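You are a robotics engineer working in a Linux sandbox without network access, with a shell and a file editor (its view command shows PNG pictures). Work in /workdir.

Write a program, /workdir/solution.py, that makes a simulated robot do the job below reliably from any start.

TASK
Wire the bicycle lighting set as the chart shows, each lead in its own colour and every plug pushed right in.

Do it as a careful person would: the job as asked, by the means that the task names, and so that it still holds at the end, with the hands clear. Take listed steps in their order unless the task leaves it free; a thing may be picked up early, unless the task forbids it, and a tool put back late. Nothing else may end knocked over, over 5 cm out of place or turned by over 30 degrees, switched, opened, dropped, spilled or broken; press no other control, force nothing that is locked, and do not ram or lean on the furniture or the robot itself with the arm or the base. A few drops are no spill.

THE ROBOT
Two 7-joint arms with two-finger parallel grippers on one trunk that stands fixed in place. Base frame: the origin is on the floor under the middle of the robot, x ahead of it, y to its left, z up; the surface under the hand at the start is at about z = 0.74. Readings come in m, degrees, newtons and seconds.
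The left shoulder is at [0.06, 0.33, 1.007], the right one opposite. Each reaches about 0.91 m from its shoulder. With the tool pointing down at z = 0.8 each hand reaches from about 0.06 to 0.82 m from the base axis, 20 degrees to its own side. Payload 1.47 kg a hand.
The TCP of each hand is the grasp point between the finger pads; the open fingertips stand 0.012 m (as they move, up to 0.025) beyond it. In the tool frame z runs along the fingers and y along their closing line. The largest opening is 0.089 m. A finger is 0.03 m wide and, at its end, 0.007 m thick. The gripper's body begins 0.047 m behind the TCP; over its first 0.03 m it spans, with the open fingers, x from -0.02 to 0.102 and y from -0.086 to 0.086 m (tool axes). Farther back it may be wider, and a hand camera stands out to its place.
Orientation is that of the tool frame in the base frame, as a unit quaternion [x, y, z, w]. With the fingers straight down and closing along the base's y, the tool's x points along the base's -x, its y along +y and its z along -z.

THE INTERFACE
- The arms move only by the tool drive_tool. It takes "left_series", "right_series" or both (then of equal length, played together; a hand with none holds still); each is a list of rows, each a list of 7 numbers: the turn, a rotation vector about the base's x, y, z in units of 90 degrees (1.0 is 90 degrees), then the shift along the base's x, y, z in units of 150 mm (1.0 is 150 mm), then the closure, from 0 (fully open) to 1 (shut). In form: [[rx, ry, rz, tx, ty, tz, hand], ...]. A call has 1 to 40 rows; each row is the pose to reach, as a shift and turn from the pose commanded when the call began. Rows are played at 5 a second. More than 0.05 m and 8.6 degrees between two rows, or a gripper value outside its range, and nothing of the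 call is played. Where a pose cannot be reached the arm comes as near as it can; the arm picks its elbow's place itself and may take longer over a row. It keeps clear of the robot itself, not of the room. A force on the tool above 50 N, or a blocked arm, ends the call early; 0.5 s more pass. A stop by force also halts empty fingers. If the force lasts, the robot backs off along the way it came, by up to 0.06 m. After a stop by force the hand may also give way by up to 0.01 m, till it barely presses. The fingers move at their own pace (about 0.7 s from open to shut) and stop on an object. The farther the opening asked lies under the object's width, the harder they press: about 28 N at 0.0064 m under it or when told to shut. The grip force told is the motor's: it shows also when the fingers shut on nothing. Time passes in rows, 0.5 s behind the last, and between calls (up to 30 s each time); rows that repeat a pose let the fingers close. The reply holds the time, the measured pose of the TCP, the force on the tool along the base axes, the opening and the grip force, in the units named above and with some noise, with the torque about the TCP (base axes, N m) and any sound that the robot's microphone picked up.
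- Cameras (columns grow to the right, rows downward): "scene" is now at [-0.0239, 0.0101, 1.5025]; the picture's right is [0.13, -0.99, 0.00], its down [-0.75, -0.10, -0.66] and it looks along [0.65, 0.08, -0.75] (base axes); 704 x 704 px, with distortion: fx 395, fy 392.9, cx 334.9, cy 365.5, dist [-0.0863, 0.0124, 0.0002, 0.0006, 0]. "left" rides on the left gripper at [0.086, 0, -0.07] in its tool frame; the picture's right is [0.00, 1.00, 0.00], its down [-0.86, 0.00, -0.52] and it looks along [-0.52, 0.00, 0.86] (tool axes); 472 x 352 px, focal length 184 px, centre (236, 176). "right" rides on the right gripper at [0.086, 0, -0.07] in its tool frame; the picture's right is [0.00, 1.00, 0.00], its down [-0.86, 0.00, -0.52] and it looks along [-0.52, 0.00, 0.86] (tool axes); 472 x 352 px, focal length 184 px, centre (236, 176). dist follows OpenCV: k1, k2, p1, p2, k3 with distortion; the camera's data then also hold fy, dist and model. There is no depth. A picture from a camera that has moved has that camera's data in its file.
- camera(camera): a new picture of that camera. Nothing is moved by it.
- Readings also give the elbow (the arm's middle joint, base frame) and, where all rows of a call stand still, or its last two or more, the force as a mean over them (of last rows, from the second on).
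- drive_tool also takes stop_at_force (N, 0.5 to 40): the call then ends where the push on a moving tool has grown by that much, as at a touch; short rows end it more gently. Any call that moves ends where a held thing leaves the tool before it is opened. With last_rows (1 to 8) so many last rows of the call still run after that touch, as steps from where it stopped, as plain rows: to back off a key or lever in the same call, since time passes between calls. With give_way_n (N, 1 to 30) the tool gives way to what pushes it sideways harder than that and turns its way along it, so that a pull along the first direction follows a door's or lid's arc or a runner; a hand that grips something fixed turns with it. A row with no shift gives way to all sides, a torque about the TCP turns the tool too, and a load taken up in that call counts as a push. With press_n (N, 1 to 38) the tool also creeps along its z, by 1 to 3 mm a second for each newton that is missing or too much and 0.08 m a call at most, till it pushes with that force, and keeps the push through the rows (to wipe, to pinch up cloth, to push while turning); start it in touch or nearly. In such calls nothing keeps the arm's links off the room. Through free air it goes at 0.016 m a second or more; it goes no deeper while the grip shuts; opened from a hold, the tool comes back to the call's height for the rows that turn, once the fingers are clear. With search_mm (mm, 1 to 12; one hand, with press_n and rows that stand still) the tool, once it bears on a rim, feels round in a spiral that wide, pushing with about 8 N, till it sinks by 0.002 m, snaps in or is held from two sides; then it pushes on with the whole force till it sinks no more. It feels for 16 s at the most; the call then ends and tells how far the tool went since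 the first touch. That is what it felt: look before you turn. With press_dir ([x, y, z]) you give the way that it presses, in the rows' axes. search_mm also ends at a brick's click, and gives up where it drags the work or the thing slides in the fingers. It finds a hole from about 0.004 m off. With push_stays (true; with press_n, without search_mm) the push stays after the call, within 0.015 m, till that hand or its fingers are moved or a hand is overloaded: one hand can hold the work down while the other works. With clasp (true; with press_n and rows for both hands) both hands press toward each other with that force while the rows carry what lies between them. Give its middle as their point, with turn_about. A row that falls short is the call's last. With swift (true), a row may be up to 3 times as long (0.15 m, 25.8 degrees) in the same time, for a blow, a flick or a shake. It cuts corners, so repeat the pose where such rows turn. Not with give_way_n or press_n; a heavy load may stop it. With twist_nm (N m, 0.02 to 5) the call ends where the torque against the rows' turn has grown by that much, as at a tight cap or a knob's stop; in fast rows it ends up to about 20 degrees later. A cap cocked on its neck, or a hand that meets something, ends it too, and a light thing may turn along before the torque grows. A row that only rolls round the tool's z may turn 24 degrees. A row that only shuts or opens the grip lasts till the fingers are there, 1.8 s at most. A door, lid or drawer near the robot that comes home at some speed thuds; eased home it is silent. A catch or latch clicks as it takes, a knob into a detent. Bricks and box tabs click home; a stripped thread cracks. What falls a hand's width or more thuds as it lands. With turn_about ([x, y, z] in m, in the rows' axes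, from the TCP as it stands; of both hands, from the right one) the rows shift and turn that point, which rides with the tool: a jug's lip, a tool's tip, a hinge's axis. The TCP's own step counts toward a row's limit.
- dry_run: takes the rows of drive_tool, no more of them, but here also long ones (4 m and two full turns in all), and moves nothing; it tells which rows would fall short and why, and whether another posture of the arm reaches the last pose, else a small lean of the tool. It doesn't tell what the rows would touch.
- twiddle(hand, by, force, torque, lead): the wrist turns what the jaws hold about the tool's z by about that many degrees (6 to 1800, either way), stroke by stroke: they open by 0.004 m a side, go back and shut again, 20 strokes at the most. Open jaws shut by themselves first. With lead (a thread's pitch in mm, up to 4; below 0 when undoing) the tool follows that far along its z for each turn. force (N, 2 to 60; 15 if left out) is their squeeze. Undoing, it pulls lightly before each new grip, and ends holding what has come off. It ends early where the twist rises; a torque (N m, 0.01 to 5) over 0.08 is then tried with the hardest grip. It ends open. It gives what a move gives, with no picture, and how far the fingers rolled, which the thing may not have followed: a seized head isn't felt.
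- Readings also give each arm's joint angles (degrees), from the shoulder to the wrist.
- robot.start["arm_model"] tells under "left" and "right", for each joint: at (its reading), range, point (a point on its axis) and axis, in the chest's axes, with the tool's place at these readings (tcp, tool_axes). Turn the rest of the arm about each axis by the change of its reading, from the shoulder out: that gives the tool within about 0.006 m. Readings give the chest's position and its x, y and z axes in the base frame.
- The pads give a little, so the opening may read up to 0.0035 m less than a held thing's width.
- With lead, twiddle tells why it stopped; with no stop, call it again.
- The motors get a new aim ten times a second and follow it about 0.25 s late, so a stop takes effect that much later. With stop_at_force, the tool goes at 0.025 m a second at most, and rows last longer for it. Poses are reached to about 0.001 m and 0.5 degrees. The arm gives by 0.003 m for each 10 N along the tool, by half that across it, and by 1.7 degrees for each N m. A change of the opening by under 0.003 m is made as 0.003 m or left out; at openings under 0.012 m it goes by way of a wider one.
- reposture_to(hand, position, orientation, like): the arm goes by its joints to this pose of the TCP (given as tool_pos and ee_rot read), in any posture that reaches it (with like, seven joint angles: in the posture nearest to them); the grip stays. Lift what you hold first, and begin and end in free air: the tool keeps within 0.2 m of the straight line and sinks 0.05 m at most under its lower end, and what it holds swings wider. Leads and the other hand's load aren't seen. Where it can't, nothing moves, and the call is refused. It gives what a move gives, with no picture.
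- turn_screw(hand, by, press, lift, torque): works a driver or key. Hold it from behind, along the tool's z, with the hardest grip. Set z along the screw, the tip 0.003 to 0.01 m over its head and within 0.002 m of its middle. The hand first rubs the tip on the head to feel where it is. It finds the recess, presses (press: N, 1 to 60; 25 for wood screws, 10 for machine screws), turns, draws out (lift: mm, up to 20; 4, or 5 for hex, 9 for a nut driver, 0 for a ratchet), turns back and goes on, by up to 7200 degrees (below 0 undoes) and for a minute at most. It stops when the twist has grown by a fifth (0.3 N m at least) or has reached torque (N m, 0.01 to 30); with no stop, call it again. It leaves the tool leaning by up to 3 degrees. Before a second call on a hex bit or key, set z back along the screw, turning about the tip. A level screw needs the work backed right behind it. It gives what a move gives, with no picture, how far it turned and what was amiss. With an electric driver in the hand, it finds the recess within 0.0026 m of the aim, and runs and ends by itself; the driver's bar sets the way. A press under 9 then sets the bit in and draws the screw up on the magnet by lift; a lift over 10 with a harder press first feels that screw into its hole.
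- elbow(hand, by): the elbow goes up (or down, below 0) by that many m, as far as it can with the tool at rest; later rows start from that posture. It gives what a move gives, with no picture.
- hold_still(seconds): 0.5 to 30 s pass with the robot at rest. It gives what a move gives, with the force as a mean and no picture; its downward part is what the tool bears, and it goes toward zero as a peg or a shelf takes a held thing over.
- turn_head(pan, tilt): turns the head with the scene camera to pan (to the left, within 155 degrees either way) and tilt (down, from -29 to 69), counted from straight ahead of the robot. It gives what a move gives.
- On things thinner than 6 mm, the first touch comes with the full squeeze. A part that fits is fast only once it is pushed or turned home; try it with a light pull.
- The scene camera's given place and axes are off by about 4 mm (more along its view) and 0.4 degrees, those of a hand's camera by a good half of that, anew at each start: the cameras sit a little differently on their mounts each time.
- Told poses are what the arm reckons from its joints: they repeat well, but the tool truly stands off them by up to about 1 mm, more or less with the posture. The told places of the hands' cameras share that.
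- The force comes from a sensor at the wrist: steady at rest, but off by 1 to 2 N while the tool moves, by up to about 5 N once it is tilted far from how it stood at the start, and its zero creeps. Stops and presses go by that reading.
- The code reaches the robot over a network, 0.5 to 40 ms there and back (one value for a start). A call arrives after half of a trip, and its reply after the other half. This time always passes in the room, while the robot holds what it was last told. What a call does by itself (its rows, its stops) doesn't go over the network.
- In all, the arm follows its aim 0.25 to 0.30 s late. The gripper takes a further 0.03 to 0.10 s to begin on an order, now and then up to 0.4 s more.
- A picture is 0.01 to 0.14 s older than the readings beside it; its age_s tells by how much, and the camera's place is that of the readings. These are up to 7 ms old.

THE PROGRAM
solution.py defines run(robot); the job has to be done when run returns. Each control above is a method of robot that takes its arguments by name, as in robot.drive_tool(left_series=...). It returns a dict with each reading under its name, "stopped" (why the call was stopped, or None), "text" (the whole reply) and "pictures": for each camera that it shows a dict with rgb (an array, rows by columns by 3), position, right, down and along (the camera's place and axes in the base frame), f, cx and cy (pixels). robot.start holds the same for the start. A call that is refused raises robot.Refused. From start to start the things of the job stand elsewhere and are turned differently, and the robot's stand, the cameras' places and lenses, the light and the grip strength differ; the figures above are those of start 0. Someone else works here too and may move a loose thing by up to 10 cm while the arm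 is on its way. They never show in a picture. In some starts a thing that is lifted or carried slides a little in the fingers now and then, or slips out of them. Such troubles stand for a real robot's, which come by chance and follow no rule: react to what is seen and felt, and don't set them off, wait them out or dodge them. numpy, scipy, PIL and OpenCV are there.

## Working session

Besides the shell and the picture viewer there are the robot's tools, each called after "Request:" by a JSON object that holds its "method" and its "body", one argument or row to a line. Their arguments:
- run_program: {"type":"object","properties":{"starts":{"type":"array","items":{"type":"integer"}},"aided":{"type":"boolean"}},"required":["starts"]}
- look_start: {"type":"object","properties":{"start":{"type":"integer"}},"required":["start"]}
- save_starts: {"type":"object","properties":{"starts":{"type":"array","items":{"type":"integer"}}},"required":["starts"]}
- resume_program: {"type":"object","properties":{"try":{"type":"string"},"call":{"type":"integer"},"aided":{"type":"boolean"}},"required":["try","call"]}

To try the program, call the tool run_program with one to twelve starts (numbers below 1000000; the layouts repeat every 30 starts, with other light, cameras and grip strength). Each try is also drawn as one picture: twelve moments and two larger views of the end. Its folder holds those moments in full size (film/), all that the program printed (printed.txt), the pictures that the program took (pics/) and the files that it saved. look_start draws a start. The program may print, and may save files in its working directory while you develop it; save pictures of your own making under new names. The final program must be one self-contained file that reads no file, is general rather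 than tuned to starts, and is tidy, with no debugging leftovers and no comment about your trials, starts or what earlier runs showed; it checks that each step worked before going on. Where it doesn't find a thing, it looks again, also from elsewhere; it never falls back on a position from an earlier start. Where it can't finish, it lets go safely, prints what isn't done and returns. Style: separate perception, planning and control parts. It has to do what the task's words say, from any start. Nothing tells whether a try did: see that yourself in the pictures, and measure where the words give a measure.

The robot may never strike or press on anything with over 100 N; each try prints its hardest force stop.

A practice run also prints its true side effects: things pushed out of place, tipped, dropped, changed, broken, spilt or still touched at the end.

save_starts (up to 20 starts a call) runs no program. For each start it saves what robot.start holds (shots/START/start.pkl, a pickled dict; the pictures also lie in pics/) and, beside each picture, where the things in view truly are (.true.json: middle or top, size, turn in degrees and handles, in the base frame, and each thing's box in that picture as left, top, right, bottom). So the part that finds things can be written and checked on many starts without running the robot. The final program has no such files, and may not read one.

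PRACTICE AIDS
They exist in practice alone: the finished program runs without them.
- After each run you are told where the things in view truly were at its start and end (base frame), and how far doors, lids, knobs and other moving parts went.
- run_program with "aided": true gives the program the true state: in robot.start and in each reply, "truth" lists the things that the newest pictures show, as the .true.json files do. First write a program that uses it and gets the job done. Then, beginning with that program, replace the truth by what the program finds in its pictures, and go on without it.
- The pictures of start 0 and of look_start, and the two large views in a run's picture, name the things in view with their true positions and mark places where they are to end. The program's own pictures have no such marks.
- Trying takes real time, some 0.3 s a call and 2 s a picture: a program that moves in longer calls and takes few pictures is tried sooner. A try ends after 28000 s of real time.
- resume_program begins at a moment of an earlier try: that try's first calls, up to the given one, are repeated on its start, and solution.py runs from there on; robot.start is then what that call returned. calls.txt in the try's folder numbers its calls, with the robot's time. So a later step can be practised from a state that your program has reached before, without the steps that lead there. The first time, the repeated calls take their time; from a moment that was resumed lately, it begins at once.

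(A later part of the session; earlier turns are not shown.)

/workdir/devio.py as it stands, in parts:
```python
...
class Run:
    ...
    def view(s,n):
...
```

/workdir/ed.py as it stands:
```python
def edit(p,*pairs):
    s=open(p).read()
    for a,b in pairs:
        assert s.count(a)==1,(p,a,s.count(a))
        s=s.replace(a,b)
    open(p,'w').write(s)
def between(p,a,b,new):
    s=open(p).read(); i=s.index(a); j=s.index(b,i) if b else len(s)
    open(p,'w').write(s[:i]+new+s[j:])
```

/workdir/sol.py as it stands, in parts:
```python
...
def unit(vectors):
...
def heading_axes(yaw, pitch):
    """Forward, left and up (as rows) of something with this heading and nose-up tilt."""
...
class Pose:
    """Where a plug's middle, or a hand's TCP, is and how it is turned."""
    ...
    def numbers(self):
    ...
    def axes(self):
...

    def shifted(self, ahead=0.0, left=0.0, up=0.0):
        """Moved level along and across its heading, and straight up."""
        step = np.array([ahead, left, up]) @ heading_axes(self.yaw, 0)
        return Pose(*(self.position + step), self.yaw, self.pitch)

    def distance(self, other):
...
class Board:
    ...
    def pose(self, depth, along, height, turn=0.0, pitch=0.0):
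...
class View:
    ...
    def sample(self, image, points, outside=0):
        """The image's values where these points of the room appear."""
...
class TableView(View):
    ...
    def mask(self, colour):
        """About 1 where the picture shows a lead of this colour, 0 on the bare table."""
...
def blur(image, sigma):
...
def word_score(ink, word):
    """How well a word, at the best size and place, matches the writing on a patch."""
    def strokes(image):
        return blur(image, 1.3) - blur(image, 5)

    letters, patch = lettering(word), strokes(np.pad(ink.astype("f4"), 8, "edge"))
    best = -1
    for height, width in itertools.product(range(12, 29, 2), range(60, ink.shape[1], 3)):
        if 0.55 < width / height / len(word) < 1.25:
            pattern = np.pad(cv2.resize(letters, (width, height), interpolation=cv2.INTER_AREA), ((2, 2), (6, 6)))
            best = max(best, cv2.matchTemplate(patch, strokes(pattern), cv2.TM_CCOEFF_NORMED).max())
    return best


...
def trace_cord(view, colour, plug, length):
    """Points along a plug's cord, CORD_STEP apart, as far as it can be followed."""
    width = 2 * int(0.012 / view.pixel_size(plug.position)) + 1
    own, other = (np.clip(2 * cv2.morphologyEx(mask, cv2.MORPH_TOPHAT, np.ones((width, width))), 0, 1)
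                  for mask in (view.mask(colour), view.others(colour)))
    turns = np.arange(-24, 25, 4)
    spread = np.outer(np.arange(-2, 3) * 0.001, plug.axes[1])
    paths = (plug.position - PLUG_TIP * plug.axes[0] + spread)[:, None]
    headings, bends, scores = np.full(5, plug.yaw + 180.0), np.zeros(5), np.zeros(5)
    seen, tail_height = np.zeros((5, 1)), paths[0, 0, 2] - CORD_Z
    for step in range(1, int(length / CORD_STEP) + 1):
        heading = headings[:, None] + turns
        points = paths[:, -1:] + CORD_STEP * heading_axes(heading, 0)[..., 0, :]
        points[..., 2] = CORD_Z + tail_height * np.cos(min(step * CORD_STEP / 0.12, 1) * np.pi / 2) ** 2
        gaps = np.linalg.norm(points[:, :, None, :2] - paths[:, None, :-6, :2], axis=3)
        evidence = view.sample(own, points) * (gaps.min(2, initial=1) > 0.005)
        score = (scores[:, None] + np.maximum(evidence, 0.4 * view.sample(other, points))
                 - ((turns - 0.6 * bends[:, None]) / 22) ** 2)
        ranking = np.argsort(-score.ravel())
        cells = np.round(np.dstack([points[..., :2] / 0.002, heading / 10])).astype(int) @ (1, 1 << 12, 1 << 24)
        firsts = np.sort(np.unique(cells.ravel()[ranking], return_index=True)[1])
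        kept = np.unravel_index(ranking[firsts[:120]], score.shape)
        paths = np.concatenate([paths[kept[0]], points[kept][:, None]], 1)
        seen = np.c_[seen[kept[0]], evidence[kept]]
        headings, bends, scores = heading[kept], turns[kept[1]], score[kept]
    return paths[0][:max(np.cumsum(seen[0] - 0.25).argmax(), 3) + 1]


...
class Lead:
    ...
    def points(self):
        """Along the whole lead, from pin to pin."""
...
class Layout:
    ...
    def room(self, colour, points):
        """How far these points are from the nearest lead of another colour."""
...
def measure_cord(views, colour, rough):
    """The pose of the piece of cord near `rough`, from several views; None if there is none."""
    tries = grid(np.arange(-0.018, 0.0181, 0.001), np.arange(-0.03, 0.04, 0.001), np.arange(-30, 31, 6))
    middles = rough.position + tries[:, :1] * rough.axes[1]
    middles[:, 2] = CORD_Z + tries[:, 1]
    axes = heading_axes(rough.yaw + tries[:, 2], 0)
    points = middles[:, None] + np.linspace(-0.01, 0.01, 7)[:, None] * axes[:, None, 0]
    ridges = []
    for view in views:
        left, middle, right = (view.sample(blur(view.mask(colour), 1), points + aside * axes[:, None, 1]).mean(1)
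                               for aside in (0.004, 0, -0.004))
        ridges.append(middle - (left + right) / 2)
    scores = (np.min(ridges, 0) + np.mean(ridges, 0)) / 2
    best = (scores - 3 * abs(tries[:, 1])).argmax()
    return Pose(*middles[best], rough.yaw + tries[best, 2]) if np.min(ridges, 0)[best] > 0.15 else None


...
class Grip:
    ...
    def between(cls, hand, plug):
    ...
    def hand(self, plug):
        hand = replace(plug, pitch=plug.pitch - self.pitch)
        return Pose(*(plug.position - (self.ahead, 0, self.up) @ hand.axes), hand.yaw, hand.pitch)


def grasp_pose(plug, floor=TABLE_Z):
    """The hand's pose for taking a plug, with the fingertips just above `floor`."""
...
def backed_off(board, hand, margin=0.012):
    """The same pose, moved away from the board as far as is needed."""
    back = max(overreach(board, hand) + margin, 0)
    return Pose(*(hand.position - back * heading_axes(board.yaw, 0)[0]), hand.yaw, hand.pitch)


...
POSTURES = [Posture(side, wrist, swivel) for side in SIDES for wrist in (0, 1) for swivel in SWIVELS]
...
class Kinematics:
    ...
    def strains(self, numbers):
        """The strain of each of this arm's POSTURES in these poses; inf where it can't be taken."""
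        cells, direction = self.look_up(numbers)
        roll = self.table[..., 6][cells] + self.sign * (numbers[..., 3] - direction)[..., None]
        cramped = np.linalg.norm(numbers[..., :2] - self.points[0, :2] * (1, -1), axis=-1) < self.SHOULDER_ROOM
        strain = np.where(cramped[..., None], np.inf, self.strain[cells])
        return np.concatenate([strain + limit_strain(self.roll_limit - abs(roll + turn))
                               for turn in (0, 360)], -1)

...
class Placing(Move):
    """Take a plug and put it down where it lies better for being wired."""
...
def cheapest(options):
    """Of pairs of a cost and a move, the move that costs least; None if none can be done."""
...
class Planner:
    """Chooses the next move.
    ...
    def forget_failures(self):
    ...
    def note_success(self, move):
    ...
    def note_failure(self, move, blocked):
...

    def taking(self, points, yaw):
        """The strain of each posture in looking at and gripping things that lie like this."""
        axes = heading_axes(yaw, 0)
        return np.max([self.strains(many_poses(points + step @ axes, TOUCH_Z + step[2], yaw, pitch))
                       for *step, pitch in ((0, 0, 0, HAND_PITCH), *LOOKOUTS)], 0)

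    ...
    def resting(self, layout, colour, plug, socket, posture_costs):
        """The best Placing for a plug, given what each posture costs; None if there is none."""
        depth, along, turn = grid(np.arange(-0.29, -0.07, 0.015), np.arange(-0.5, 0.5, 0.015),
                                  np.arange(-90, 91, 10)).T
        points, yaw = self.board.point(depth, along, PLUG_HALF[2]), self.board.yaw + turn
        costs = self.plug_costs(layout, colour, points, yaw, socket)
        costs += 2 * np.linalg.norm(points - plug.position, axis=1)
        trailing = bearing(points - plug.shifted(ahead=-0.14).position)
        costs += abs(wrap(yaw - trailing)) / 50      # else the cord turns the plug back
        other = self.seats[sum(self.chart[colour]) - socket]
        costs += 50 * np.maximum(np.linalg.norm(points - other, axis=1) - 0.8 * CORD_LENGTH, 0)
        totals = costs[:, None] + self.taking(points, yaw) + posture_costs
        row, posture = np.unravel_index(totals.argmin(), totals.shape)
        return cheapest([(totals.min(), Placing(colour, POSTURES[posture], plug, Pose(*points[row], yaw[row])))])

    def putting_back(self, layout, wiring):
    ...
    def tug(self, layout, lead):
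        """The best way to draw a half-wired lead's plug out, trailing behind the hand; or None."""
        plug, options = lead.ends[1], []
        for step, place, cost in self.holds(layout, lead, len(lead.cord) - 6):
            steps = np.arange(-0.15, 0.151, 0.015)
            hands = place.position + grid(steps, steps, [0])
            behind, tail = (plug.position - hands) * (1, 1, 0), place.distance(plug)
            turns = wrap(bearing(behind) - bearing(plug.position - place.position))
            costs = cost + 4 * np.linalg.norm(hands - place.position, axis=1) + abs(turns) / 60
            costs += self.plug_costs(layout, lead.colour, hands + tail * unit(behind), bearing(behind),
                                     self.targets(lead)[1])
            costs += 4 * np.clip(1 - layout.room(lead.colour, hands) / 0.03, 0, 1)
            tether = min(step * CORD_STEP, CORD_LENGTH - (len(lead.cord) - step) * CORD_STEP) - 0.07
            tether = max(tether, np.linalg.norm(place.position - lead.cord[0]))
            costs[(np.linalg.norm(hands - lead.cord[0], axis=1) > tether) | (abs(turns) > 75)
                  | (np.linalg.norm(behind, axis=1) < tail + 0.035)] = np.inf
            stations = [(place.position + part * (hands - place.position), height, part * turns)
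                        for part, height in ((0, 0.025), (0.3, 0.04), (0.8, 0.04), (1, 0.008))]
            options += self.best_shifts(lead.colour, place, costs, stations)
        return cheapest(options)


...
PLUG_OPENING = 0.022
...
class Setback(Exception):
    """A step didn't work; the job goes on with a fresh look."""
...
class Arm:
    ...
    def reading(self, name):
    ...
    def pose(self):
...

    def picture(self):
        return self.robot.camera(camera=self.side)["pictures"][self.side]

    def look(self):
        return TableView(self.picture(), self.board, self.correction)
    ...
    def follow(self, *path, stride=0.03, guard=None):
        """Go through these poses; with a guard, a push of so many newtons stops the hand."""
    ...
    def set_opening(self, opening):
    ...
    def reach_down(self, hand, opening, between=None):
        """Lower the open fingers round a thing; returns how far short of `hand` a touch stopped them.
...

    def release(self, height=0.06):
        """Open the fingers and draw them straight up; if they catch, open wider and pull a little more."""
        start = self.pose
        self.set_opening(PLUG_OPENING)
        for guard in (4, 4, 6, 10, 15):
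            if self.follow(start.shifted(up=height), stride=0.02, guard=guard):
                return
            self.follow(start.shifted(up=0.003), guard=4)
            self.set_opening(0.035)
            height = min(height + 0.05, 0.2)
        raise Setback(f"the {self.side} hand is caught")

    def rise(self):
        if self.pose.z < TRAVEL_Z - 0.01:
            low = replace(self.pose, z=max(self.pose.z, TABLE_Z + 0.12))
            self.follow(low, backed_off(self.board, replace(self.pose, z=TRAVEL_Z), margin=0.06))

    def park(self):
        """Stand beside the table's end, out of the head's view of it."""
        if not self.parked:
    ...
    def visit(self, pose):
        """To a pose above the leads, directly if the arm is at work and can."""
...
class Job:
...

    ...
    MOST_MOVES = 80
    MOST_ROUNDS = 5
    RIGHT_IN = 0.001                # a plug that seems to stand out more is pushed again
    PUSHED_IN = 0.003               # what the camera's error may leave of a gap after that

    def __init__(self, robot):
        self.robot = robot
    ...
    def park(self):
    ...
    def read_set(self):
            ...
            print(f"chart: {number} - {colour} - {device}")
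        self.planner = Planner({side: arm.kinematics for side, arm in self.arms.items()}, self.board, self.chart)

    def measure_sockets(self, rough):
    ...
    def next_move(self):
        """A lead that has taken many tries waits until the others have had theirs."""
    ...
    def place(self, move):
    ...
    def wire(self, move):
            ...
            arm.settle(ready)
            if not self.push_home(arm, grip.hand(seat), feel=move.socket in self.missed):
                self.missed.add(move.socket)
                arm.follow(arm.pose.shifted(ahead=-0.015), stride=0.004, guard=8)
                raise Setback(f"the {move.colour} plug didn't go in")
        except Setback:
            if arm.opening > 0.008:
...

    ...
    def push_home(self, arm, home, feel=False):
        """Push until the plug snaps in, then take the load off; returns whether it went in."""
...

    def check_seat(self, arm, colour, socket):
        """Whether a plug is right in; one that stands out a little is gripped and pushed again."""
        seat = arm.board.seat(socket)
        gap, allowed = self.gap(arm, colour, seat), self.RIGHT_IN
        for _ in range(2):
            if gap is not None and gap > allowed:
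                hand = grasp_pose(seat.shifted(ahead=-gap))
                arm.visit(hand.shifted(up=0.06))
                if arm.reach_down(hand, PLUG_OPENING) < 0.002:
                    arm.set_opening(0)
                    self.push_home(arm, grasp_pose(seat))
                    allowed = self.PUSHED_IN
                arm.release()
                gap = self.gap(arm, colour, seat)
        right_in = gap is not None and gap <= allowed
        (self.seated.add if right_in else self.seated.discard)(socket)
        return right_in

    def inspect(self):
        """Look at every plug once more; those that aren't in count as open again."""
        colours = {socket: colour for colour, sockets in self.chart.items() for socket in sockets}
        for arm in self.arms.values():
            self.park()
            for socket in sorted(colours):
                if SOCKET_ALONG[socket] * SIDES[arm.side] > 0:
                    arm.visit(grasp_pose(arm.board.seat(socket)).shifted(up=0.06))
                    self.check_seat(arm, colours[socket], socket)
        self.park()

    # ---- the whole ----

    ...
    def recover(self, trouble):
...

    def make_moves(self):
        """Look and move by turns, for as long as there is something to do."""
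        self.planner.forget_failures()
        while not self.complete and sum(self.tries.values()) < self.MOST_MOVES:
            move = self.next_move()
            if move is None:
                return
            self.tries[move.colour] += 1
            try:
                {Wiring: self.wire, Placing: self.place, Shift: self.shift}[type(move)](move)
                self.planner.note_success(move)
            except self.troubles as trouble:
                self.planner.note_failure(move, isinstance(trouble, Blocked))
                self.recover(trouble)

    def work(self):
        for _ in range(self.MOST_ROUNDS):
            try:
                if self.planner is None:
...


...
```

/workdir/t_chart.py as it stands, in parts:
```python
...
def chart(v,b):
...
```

```bash
cd /workdir; cp -r src src_012; cat > e1.py <<'EOF'
from ed import *
edit('src/c_plan.py',
("""            costs += 4 * np.clip(1 - layout.room(lead.colour, hands) / 0.03, 0, 1)
""","""            costs += 4 * np.clip(1 - layout.room(lead.colour, hands) / 0.03, 0, 1)
            way = np.linspace(place.position, hands, 20)
            costs += 6 * (layout.room(lead.colour, way).min(0) < 0.008)
"""),
("""    def taking(self, points, yaw):
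""","""    def handy_side(self, socket):
        \"\"\"The arm that reaches a socket most easily.\"\"\"
        return POSTURES[self.pushing[socket].argmin()].side

    def taking(self, points, yaw):
"""))
edit('src/d_ctrl.py',
("""    def picture(self):
        return""","""    def picture(self):
        \"\"\"A picture is older than the readings that go with it, so the hand comes to rest first.\"\"\"
        self.reply = self.robot.hold_still(seconds=0.8)
        return"""))
between('src/d_ctrl.py','    def release(self','    def rise(self','''    def release(self, height=0.06):
        """Open the fingers and draw them straight up.

        If a cord clings to them, they go down again, give it slack, open wider and pull a little more.
        """
        start = self.pose
        self.set_opening(PLUG_OPENING)
        for guard in (4, 4, 4, 6, 10, 20, 30):
            if self.follow(start.shifted(up=height), stride=0.02, guard=guard):
                return
            pull = self.reading("wrist_force") * (1, 1, 0)
            if np.linalg.norm(pull) > 2:
                start = backed_off(self.board, start.moved(0.025 * unit(pull)))
            self.follow(start.shifted(up=0.003), guard=4)
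            self.set_opening(0.035)
            height = min(height + 0.05, 0.2)
        raise Setback(f"the {self.side} hand is caught")

''')
edit('src/a_head.py',
('''    def shifted(self, ahead=0.0, left=0.0, up=0.0):
        """Moved level along and across its heading, and straight up."""
        step = np.array([ahead, left, up]) @ heading_axes(self.yaw, 0)
        return Pose(*(self.position + step), self.yaw, self.pitch)
''','''    def moved(self, step):
        return Pose(*(self.position + step), self.yaw, self.pitch)

    def shifted(self, ahead=0.0, left=0.0, up=0.0):
        """Moved level along and across its heading, and straight up."""
        return self.moved(np.array([ahead, left, up]) @ heading_axes(self.yaw, 0))
'''))
edit('src/c_plan.py',
("    return Pose(*(hand.position - back * heading_axes(board.yaw, 0)[0]), hand.yaw, hand.pitch)\n","    return hand.moved(-back * heading_axes(board.yaw, 0)[0])\n"),
("        return Pose(*(plug.position - (self.ahead, 0, self.up) @ hand.axes), hand.yaw, hand.pitch)\n","        return hand.moved((-self.ahead, 0, -self.up) @ hand.axes)\n"))
edit('src/e_job.py',
("""    MOST_ROUNDS = 5
    RIGHT_IN = 0.001                # a plug that seems to stand out more is pushed again
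    PUSHED_IN = 0.003               # what the camera's error may leave of a gap after that
""","""    MOST_ROUNDS = 8
    MOST_SETBACKS = 8               # in a row, before the sockets are inspected
    RIGHT_IN = 0.0015               # a plug that seems to stand out more is pushed again
    PUSHED_IN = 0.005               # what the camera's error may leave of a gap after that
"""),
("""            if not self.push_home(arm, grip.hand(seat), feel=move.socket in self.missed):
                self.missed.add(move.socket)
                arm.follow(arm.pose.shifted(ahead=-0.015), stride=0.004, guard=8)
                raise Setback(f"the {move.colour} plug didn't go in")
""","""            if self.push_home(arm, grip.hand(seat), feel=move.socket in self.missed):
                self.seated.add(move.socket)
            elif arm.follow(arm.pose.shifted(ahead=-0.015), stride=0.004, guard=8):
                self.missed.add(move.socket)
                raise Setback(f"the {move.colour} plug didn't go in")
"""))
between('src/e_job.py','    def check_seat(self','    # ---- the whole','''    def check_seat(self, arm, colour, socket):
        """Whether a plug is right in; one that leaves a doubt is gripped and pushed again."""
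        seat = arm.board.seat(socket)
        gap = self.gap(arm, colour, seat)
        if gap is not None and (gap > self.RIGHT_IN or socket not in self.seated):
            hand = grasp_pose(seat.shifted(ahead=-gap))
            arm.visit(hand.shifted(up=0.06))
            if arm.reach_down(hand, PLUG_OPENING) < 0.002:
                arm.set_opening(0)
                self.push_home(arm, grasp_pose(seat))
                self.seated.add(socket)
            arm.release()
            gap = self.gap(arm, colour, seat)
        if gap is None or gap > self.PUSHED_IN:
            self.seated.discard(socket)
        return socket in self.seated

    def inspect(self):
        """Look at every plug once more; those that aren't in count as open again."""
        colours = {socket: colour for colour, sockets in self.chart.items() for socket in sockets}
        for arm in self.arms.values():
            self.park()
            for socket in sorted(colours):
                if self.planner.handy_side(socket) == arm.side:
                    arm.visit(grasp_pose(arm.board.seat(socket)).shifted(up=0.06))
                    self.check_seat(arm, colours[socket], socket)
        self.park()

''')
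between('src/e_job.py','    def make_moves(self','    def work(self','''    def make_moves(self):
        """Look and move by turns, for as long as there is something to do and it goes well enough."""
        while not self.complete and sum(self.tries.values()) < self.MOST_MOVES:
            move = self.next_move()
            if move is None:
                self.planner.forget_failures()
                return
            self.tries[move.colour] += 1
            try:
                {Wiring: self.wire, Placing: self.place, Shift: self.shift}[type(move)](move)
                self.planner.note_success(move)
            except self.troubles as trouble:
                self.planner.note_failure(move, isinstance(trouble, Blocked))
                self.recover(trouble)
                if len(self.planner.failures) % self.MOST_SETBACKS == 0:
                    return

''')
EOF
python e1.py && sh build.sh && awk 'length>110{print FILENAME": "FNR": "length}' src/*.py; python - <<'EOF'
import ast,re
s=open('/workdir/sol.py').read(); t=ast.parse(s)
names=set()
for n in ast.walk(t):
    if isinstance(n,(ast.FunctionDef,ast.ClassDef)): names.add(n.name)
    if isinstance(n,ast.Assign):
        for x in n.targets:
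            for y in ast.walk(x):
                if isinstance(y,ast.Name): names.add(y.id)
                if isinstance(y,ast.Attribute): names.add(y.attr)
    if isinstance(n,(ast.Import,ast.ImportFrom)):
        for a in n.names: names.add(a.name)
print([n for n in names if len(re.findall(r'\b'+re.escape(n)+r'\b',s))<2])
EOF
```

```text
src/b_perc.py: 247: 114
src/b_perc.py: 436: 112
src/b_perc.py: 587: 113
src/c_plan.py: 176: 111
src/c_plan.py: 394: 113
src/e_job.py: 53: 113
['numpy']
```

```bash
cd /workdir; cat > e2.py <<'EOF'
from ed import *
edit('src/b_perc.py',
("""            pattern = np.pad(cv2.resize(letters, (width, height), interpolation=cv2.INTER_AREA), ((2, 2), (6, 6)))
            best = max(best, cv2.matchTemplate(patch, strokes(pattern), cv2.TM_CCOEFF_NORMED).max())
""","""            scaled = cv2.resize(letters, (width, height), interpolation=cv2.INTER_AREA)
            pattern = strokes(np.pad(scaled, ((2, 2), (6, 6))))
            best = max(best, cv2.matchTemplate(patch, pattern, cv2.TM_CCOEFF_NORMED).max())
"""),
("""        cells = np.round(np.dstack([points[..., :2] / 0.002, heading / 10])).astype(int) @ (1, 1 << 12, 1 << 24)
        firsts = np.sort(np.unique(cells.ravel()[ranking], return_index=True)[1])
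""","""        cells = np.round(np.dstack([points[..., :2] / 0.002, heading / 10])) @ (1, 2 ** 12, 2 ** 24)
        firsts = np.sort(np.unique(cells.ravel()[ranking], return_index=True)[1])
"""),
("""        left, middle, right = (view.sample(blur(view.mask(colour), 1), points + aside * axes[:, None, 1]).mean(1)
""","""        mask = blur(view.mask(colour), 1)
        left, middle, right = (view.sample(mask, points + aside * axes[:, None, 1]).mean(1)
"""))
edit('src/c_plan.py',
("""        cramped = np.linalg.norm(numbers[..., :2] - self.points[0, :2] * (1, -1), axis=-1) < self.SHOULDER_ROOM
""","""        other_shoulder = self.points[0, :2] * (1, -1)
        cramped = np.linalg.norm(numbers[..., :2] - other_shoulder, axis=-1) < self.SHOULDER_ROOM
"""),
("""        return cheapest([(totals.min(), Placing(colour, POSTURES[posture], plug, Pose(*points[row], yaw[row])))])
""","""        goal = Pose(*points[row], yaw[row])
        return Placing(colour, POSTURES[posture], plug, goal) if np.isfinite(totals.min()) else None
"""))
edit('src/e_job.py',
("""        self.planner = Planner({side: arm.kinematics for side, arm in self.arms.items()}, self.board, self.chart)
""","""        kinematics = {side: arm.kinematics for side, arm in self.arms.items()}
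        self.planner = Planner(kinematics, self.board, self.chart)
"""))
EOF
python e2.py && sh build.sh && awk 'length>110{print FILENAME": "FNR": "length}' src/*.py; cp solution.py stub.py; cat stub.py; python t8.py 012_9:333 | tail -5; cp sol.py solution.py
```

```text
import sys; sys.path.insert(0,'/workdir')
import dev
def run(robot): dev.run(robot)
012_9 333 ('red', 'green') ['W', 'S'] t 1.7 1.5 0.0 3.2
```

Request:
{"method": "run_program", "body": {
  "starts": [27,28,29]
}}

```text
start 27: the program ran to its end; ended at 1185 s after 610 calls; force stops 0; side effects: none; picture: runs/013_start27/film.png
truly, at the start (base frame, m): red lead middle [0.465, 0.103, 0.743]; red plug middle [0.584, 0.073, 0.746], turned -119.0 degrees; red plug middle [0.562, 0.011, 0.746], turned -121.0 degrees; green lead middle [0.538, -0.298, 0.743]; green plug middle [0.656, -0.349, 0.746], turned -128.0 degrees; green plug middle [0.615, -0.401, 0.746], turned -128.0 degrees; white lead middle [0.479, 0.44, 0.743]; white plug middle [0.605, 0.415, 0.746], turned -116.0 degrees; white plug middle [0.576, 0.356, 0.746], turned -116.0 degrees; yellow lead middle [0.533, -0.056, 0.743]; yellow plug middle [0.645, 0.012, 0.746], turned -76.0 degrees; yellow plug middle [0.66, -0.052, 0.746], turned -76.0 degrees; blue lead middle [0.546, 0.191, 0.743]; blue plug middle [0.673, 0.207, 0.746], turned -94.0 degrees; blue plug middle [0.666, 0.141, 0.746], turned -99.0 degrees; orange lead middle [0.501, -0.172, 0.743]
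truly, at the end (base frame, m): red lead middle [0.587, 0.218, 0.758]; red plug middle [0.695, 0.35, 0.78], turned -90.0 degrees; red plug middle [0.695, 0.085, 0.78], turned -90.0 degrees; green lead middle [0.582, 0.138, 0.761]; green plug middle [0.695, 0.255, 0.779], turned -90.0 degrees; green plug middle [0.695, 0.017, 0.78], turned -90.0 degrees; white lead middle [0.573, 0.11, 0.757]; white plug middle [0.695, 0.16, 0.78], turned -90.0 degrees; white plug middle [0.695, 0.051, 0.78], turned -90.0 degrees; yellow lead middle [0.574, -0.114, 0.758]; yellow plug middle [0.695, -0.051, 0.78], turned -90.0 degrees; yellow plug middle [0.695, -0.16, 0.78], turned -90.0 degrees; blue lead middle [0.582, -0.136, 0.762]; blue plug middle [0.695, -0.017, 0.78], turned -90.0 degrees; blue plug middle [0.695, -0.255, 0.78], turned -90.0 degrees; orange lead middle [0.587, -0.216, 0.758]
chart: 1 - red - DYNAMO
chart: 2 - white - SPEEDOMETER
chart: 3 - green - BATTERY
chart: 4 - blue - HORN
chart: 5 - yellow - FRONT LAMP
chart: 6 - orange - REAR LAMP
orange plug is in
orange plug is in
yellow plug is in
yellow plug is in
blue plug is in
blue plug is in
red plug is in
red plug is in
white plug is in
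white plug is in
green plug is in
green plug is in
all leads are in

start 28: the program ran to its end; ended at 1212 s after 617 calls; force stops 0; side effects: none; picture: runs/013_start28/film.png
truly, at the start (base frame, m): red lead middle [0.429, -0.019, 0.743]; red plug middle [0.543, 0.041, 0.746], turned -78.0 degrees; red plug middle [0.557, -0.023, 0.746], turned -82.0 degrees; green lead middle [0.468, -0.51, 0.743]; green plug middle [0.546, -0.408, 0.746], turned -53.0 degrees; green plug middle [0.586, -0.461, 0.746], turned -53.0 degrees; white lead middle [0.429, 0.275, 0.743]; white plug middle [0.523, 0.306, 0.746], turned -55.0 degrees; white plug middle [0.561, 0.252, 0.746], turned -55.0 degrees; yellow lead middle [0.463, -0.046, 0.744]; yellow plug middle [0.589, -0.082, 0.746], turned -122.0 degrees; yellow plug middle [0.547, -0.14, 0.746], turned -118.0 degrees; blue lead middle [0.376, 0.195, 0.743]; blue plug middle [0.504, 0.183, 0.746], turned -110.0 degrees; blue plug middle [0.481, 0.121, 0.746], turned -110.0 degrees; orange lead middle [0.446, -0.226, 0.743]
truly, at the end (base frame, m): red lead middle [0.537, 0.167, 0.758]; red plug middle [0.645, 0.3, 0.78], turned -90.0 degrees; red plug middle [0.645, 0.035, 0.78], turned -90.0 degrees; green lead middle [0.532, 0.088, 0.758]; green plug middle [0.645, 0.205, 0.78], turned -90.0 degrees; green plug middle [0.645, -0.033, 0.779], turned -90.0 degrees; white lead middle [0.54, 0.104, 0.759]; white plug middle [0.645, 0.11, 0.78], turned -89.0 degrees; white plug middle [0.645, 0.001, 0.78], turned -91.0 degrees; yellow lead middle [0.524, -0.153, 0.756]; yellow plug middle [0.645, -0.101, 0.78], turned -90.0 degrees; yellow plug middle [0.645, -0.21, 0.78], turned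 -90.0 degrees; blue lead middle [0.532, -0.188, 0.761]; blue plug middle [0.644, -0.067, 0.779], turned -90.0 degrees; blue plug middle [0.645, -0.305, 0.78], turned -90.0 degrees; orange lead middle [0.537, -0.267, 0.759]
chart: 1 - red - DYNAMO
chart: 2 - white - SPEEDOMETER
chart: 3 - green - BATTERY
chart: 4 - blue - HORN
chart: 5 - yellow - FRONT LAMP
chart: 6 - orange - REAR LAMP
trying again: the fingers met something beside the yellow plug
yellow plug is in
yellow plug is in
orange plug is in
orange plug is in
blue plug is in
blue plug is in
red plug is in
red plug is in
white plug is in
white plug is in
green plug is in
green plug is in
all leads are in

start 29: the program ran to its end; ended at 1257 s after 667 calls; force stops 0; side effects: none; picture: runs/013_start29/film.png
truly, at the start (base frame, m): red lead middle [0.409, 0.1, 0.748]; red plug middle [0.534, 0.133, 0.747], turned -92.0 degrees; red plug middle [0.531, 0.067, 0.747], turned -92.0 degrees; green lead middle [0.371, -0.214, 0.742]; green plug middle [0.494, -0.178, 0.746], turned -88.0 degrees; green plug middle [0.496, -0.244, 0.746], turned -88.0 degrees; white lead middle [0.469, 0.318, 0.743]; white plug middle [0.548, 0.419, 0.746], turned -53.0 degrees; white plug middle [0.588, 0.366, 0.746], turned -53.0 degrees; yellow lead middle [0.498, 0.014, 0.743]; yellow plug middle [0.595, 0.101, 0.746], turned -95.0 degrees; yellow plug middle [0.59, 0.035, 0.746], turned -95.0 degrees; blue lead middle [0.337, 0.152, 0.74]; blue plug middle [0.457, 0.196, 0.746], turned -85.0 degrees; blue plug middle [0.463, 0.131, 0.746], turned -85.0 degrees; orange lead middle [0.471, -0.222, 0.745]
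truly, at the end (base frame, m): red lead middle [0.537, 0.266, 0.762]; red plug middle [0.645, 0.4, 0.78], turned -89.0 degrees; red plug middle [0.645, 0.135, 0.78], turned -90.0 degrees; green lead middle [0.532, 0.186, 0.759]; green plug middle [0.645, 0.305, 0.78], turned -89.0 degrees; green plug middle [0.645, 0.067, 0.78], turned -91.0 degrees; white lead middle [0.523, 0.16, 0.759]; white plug middle [0.645, 0.21, 0.78], turned -90.0 degrees; white plug middle [0.645, 0.101, 0.78], turned -90.0 degrees; yellow lead middle [0.555, -0.113, 0.759]; yellow plug middle [0.645, -0.001, 0.78], turned -90.0 degrees; yellow plug middle [0.645, -0.11, 0.779], turned -91.0 degrees; blue lead middle [0.533, -0.088, 0.759]; blue plug middle [0.645, 0.033, 0.78], turned -90.0 degrees; blue plug middle [0.645, -0.205, 0.78], turned -90.0 degrees; orange lead middle [0.537, -0.168, 0.758]
chart: 1 - red - DYNAMO
chart: 2 - white - SPEEDOMETER
chart: 3 - green - BATTERY
chart: 4 - blue - HORN
chart: 5 - yellow - FRONT LAMP
chart: 6 - orange - REAR LAMP
red plug is in
red plug is in
yellow plug is in
yellow plug is in
green plug is in
green plug is in
orange plug is in
orange plug is in
blue plug is in
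blue plug is in
white plug is in
trying again: the fingers can't get at the white plug
trying again: the white plug isn't where it was seen
white plug is in
all leads are in
```

View /workdir/runs/013_start29/film.png

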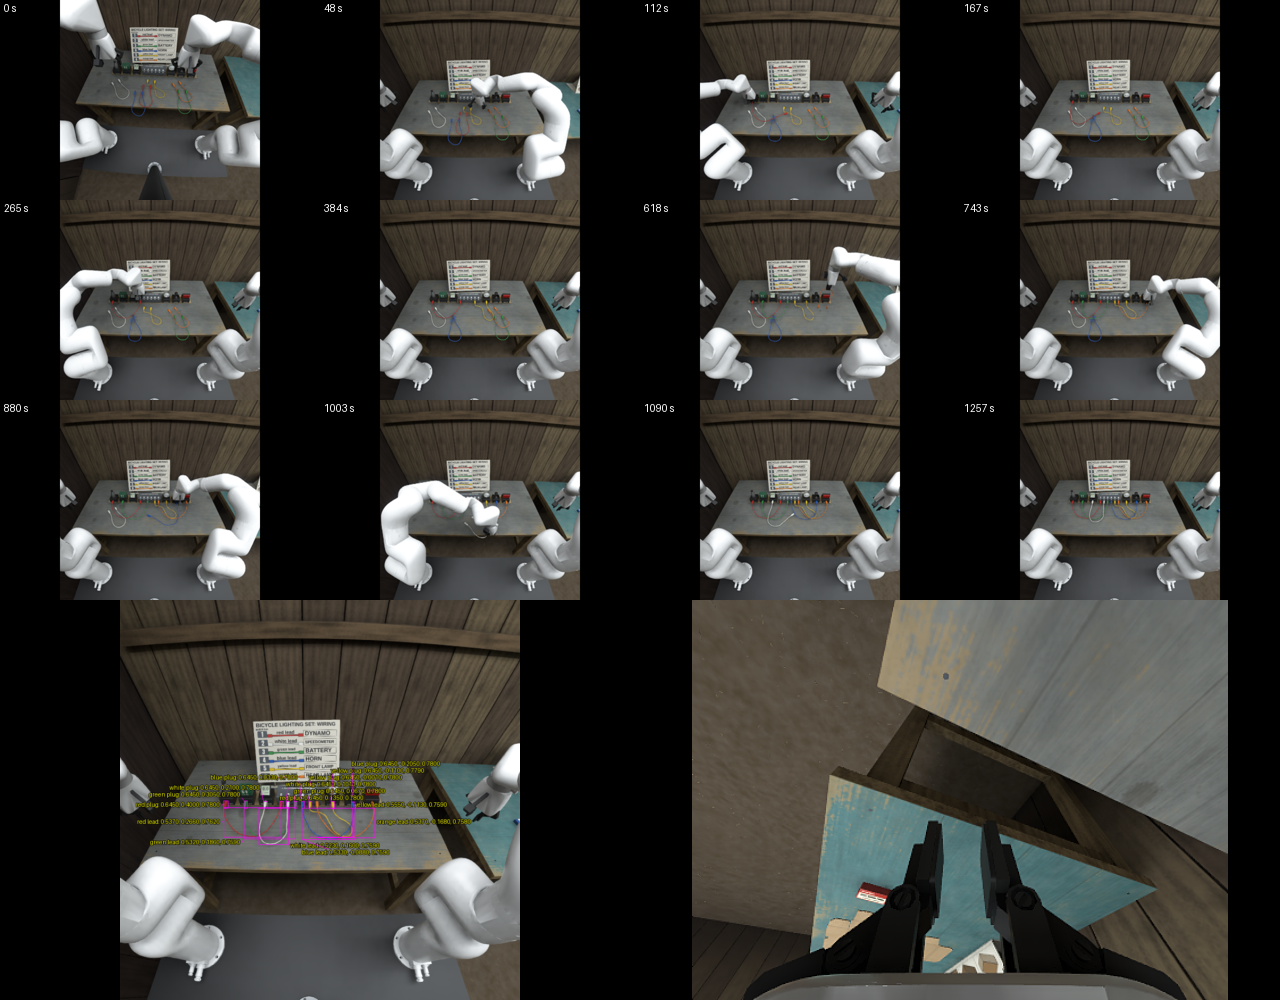

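```bash
cd /workdir; ls runs/013_start29 runs/013_start29/film; cp stub.py solution.py
```

```text
runs/013_start29:
calls.txt
film
film.png
pics
printed.txt
solution.py

runs/013_start29/film:
00_0s.png
01_48s.png
02_112s.png
03_167s.png
04_265s.png
05_384s.png
06_618s.png
07_743s.png
08_880s.png
09_1003s.png
10_1090s.png
11_1257s.png
```

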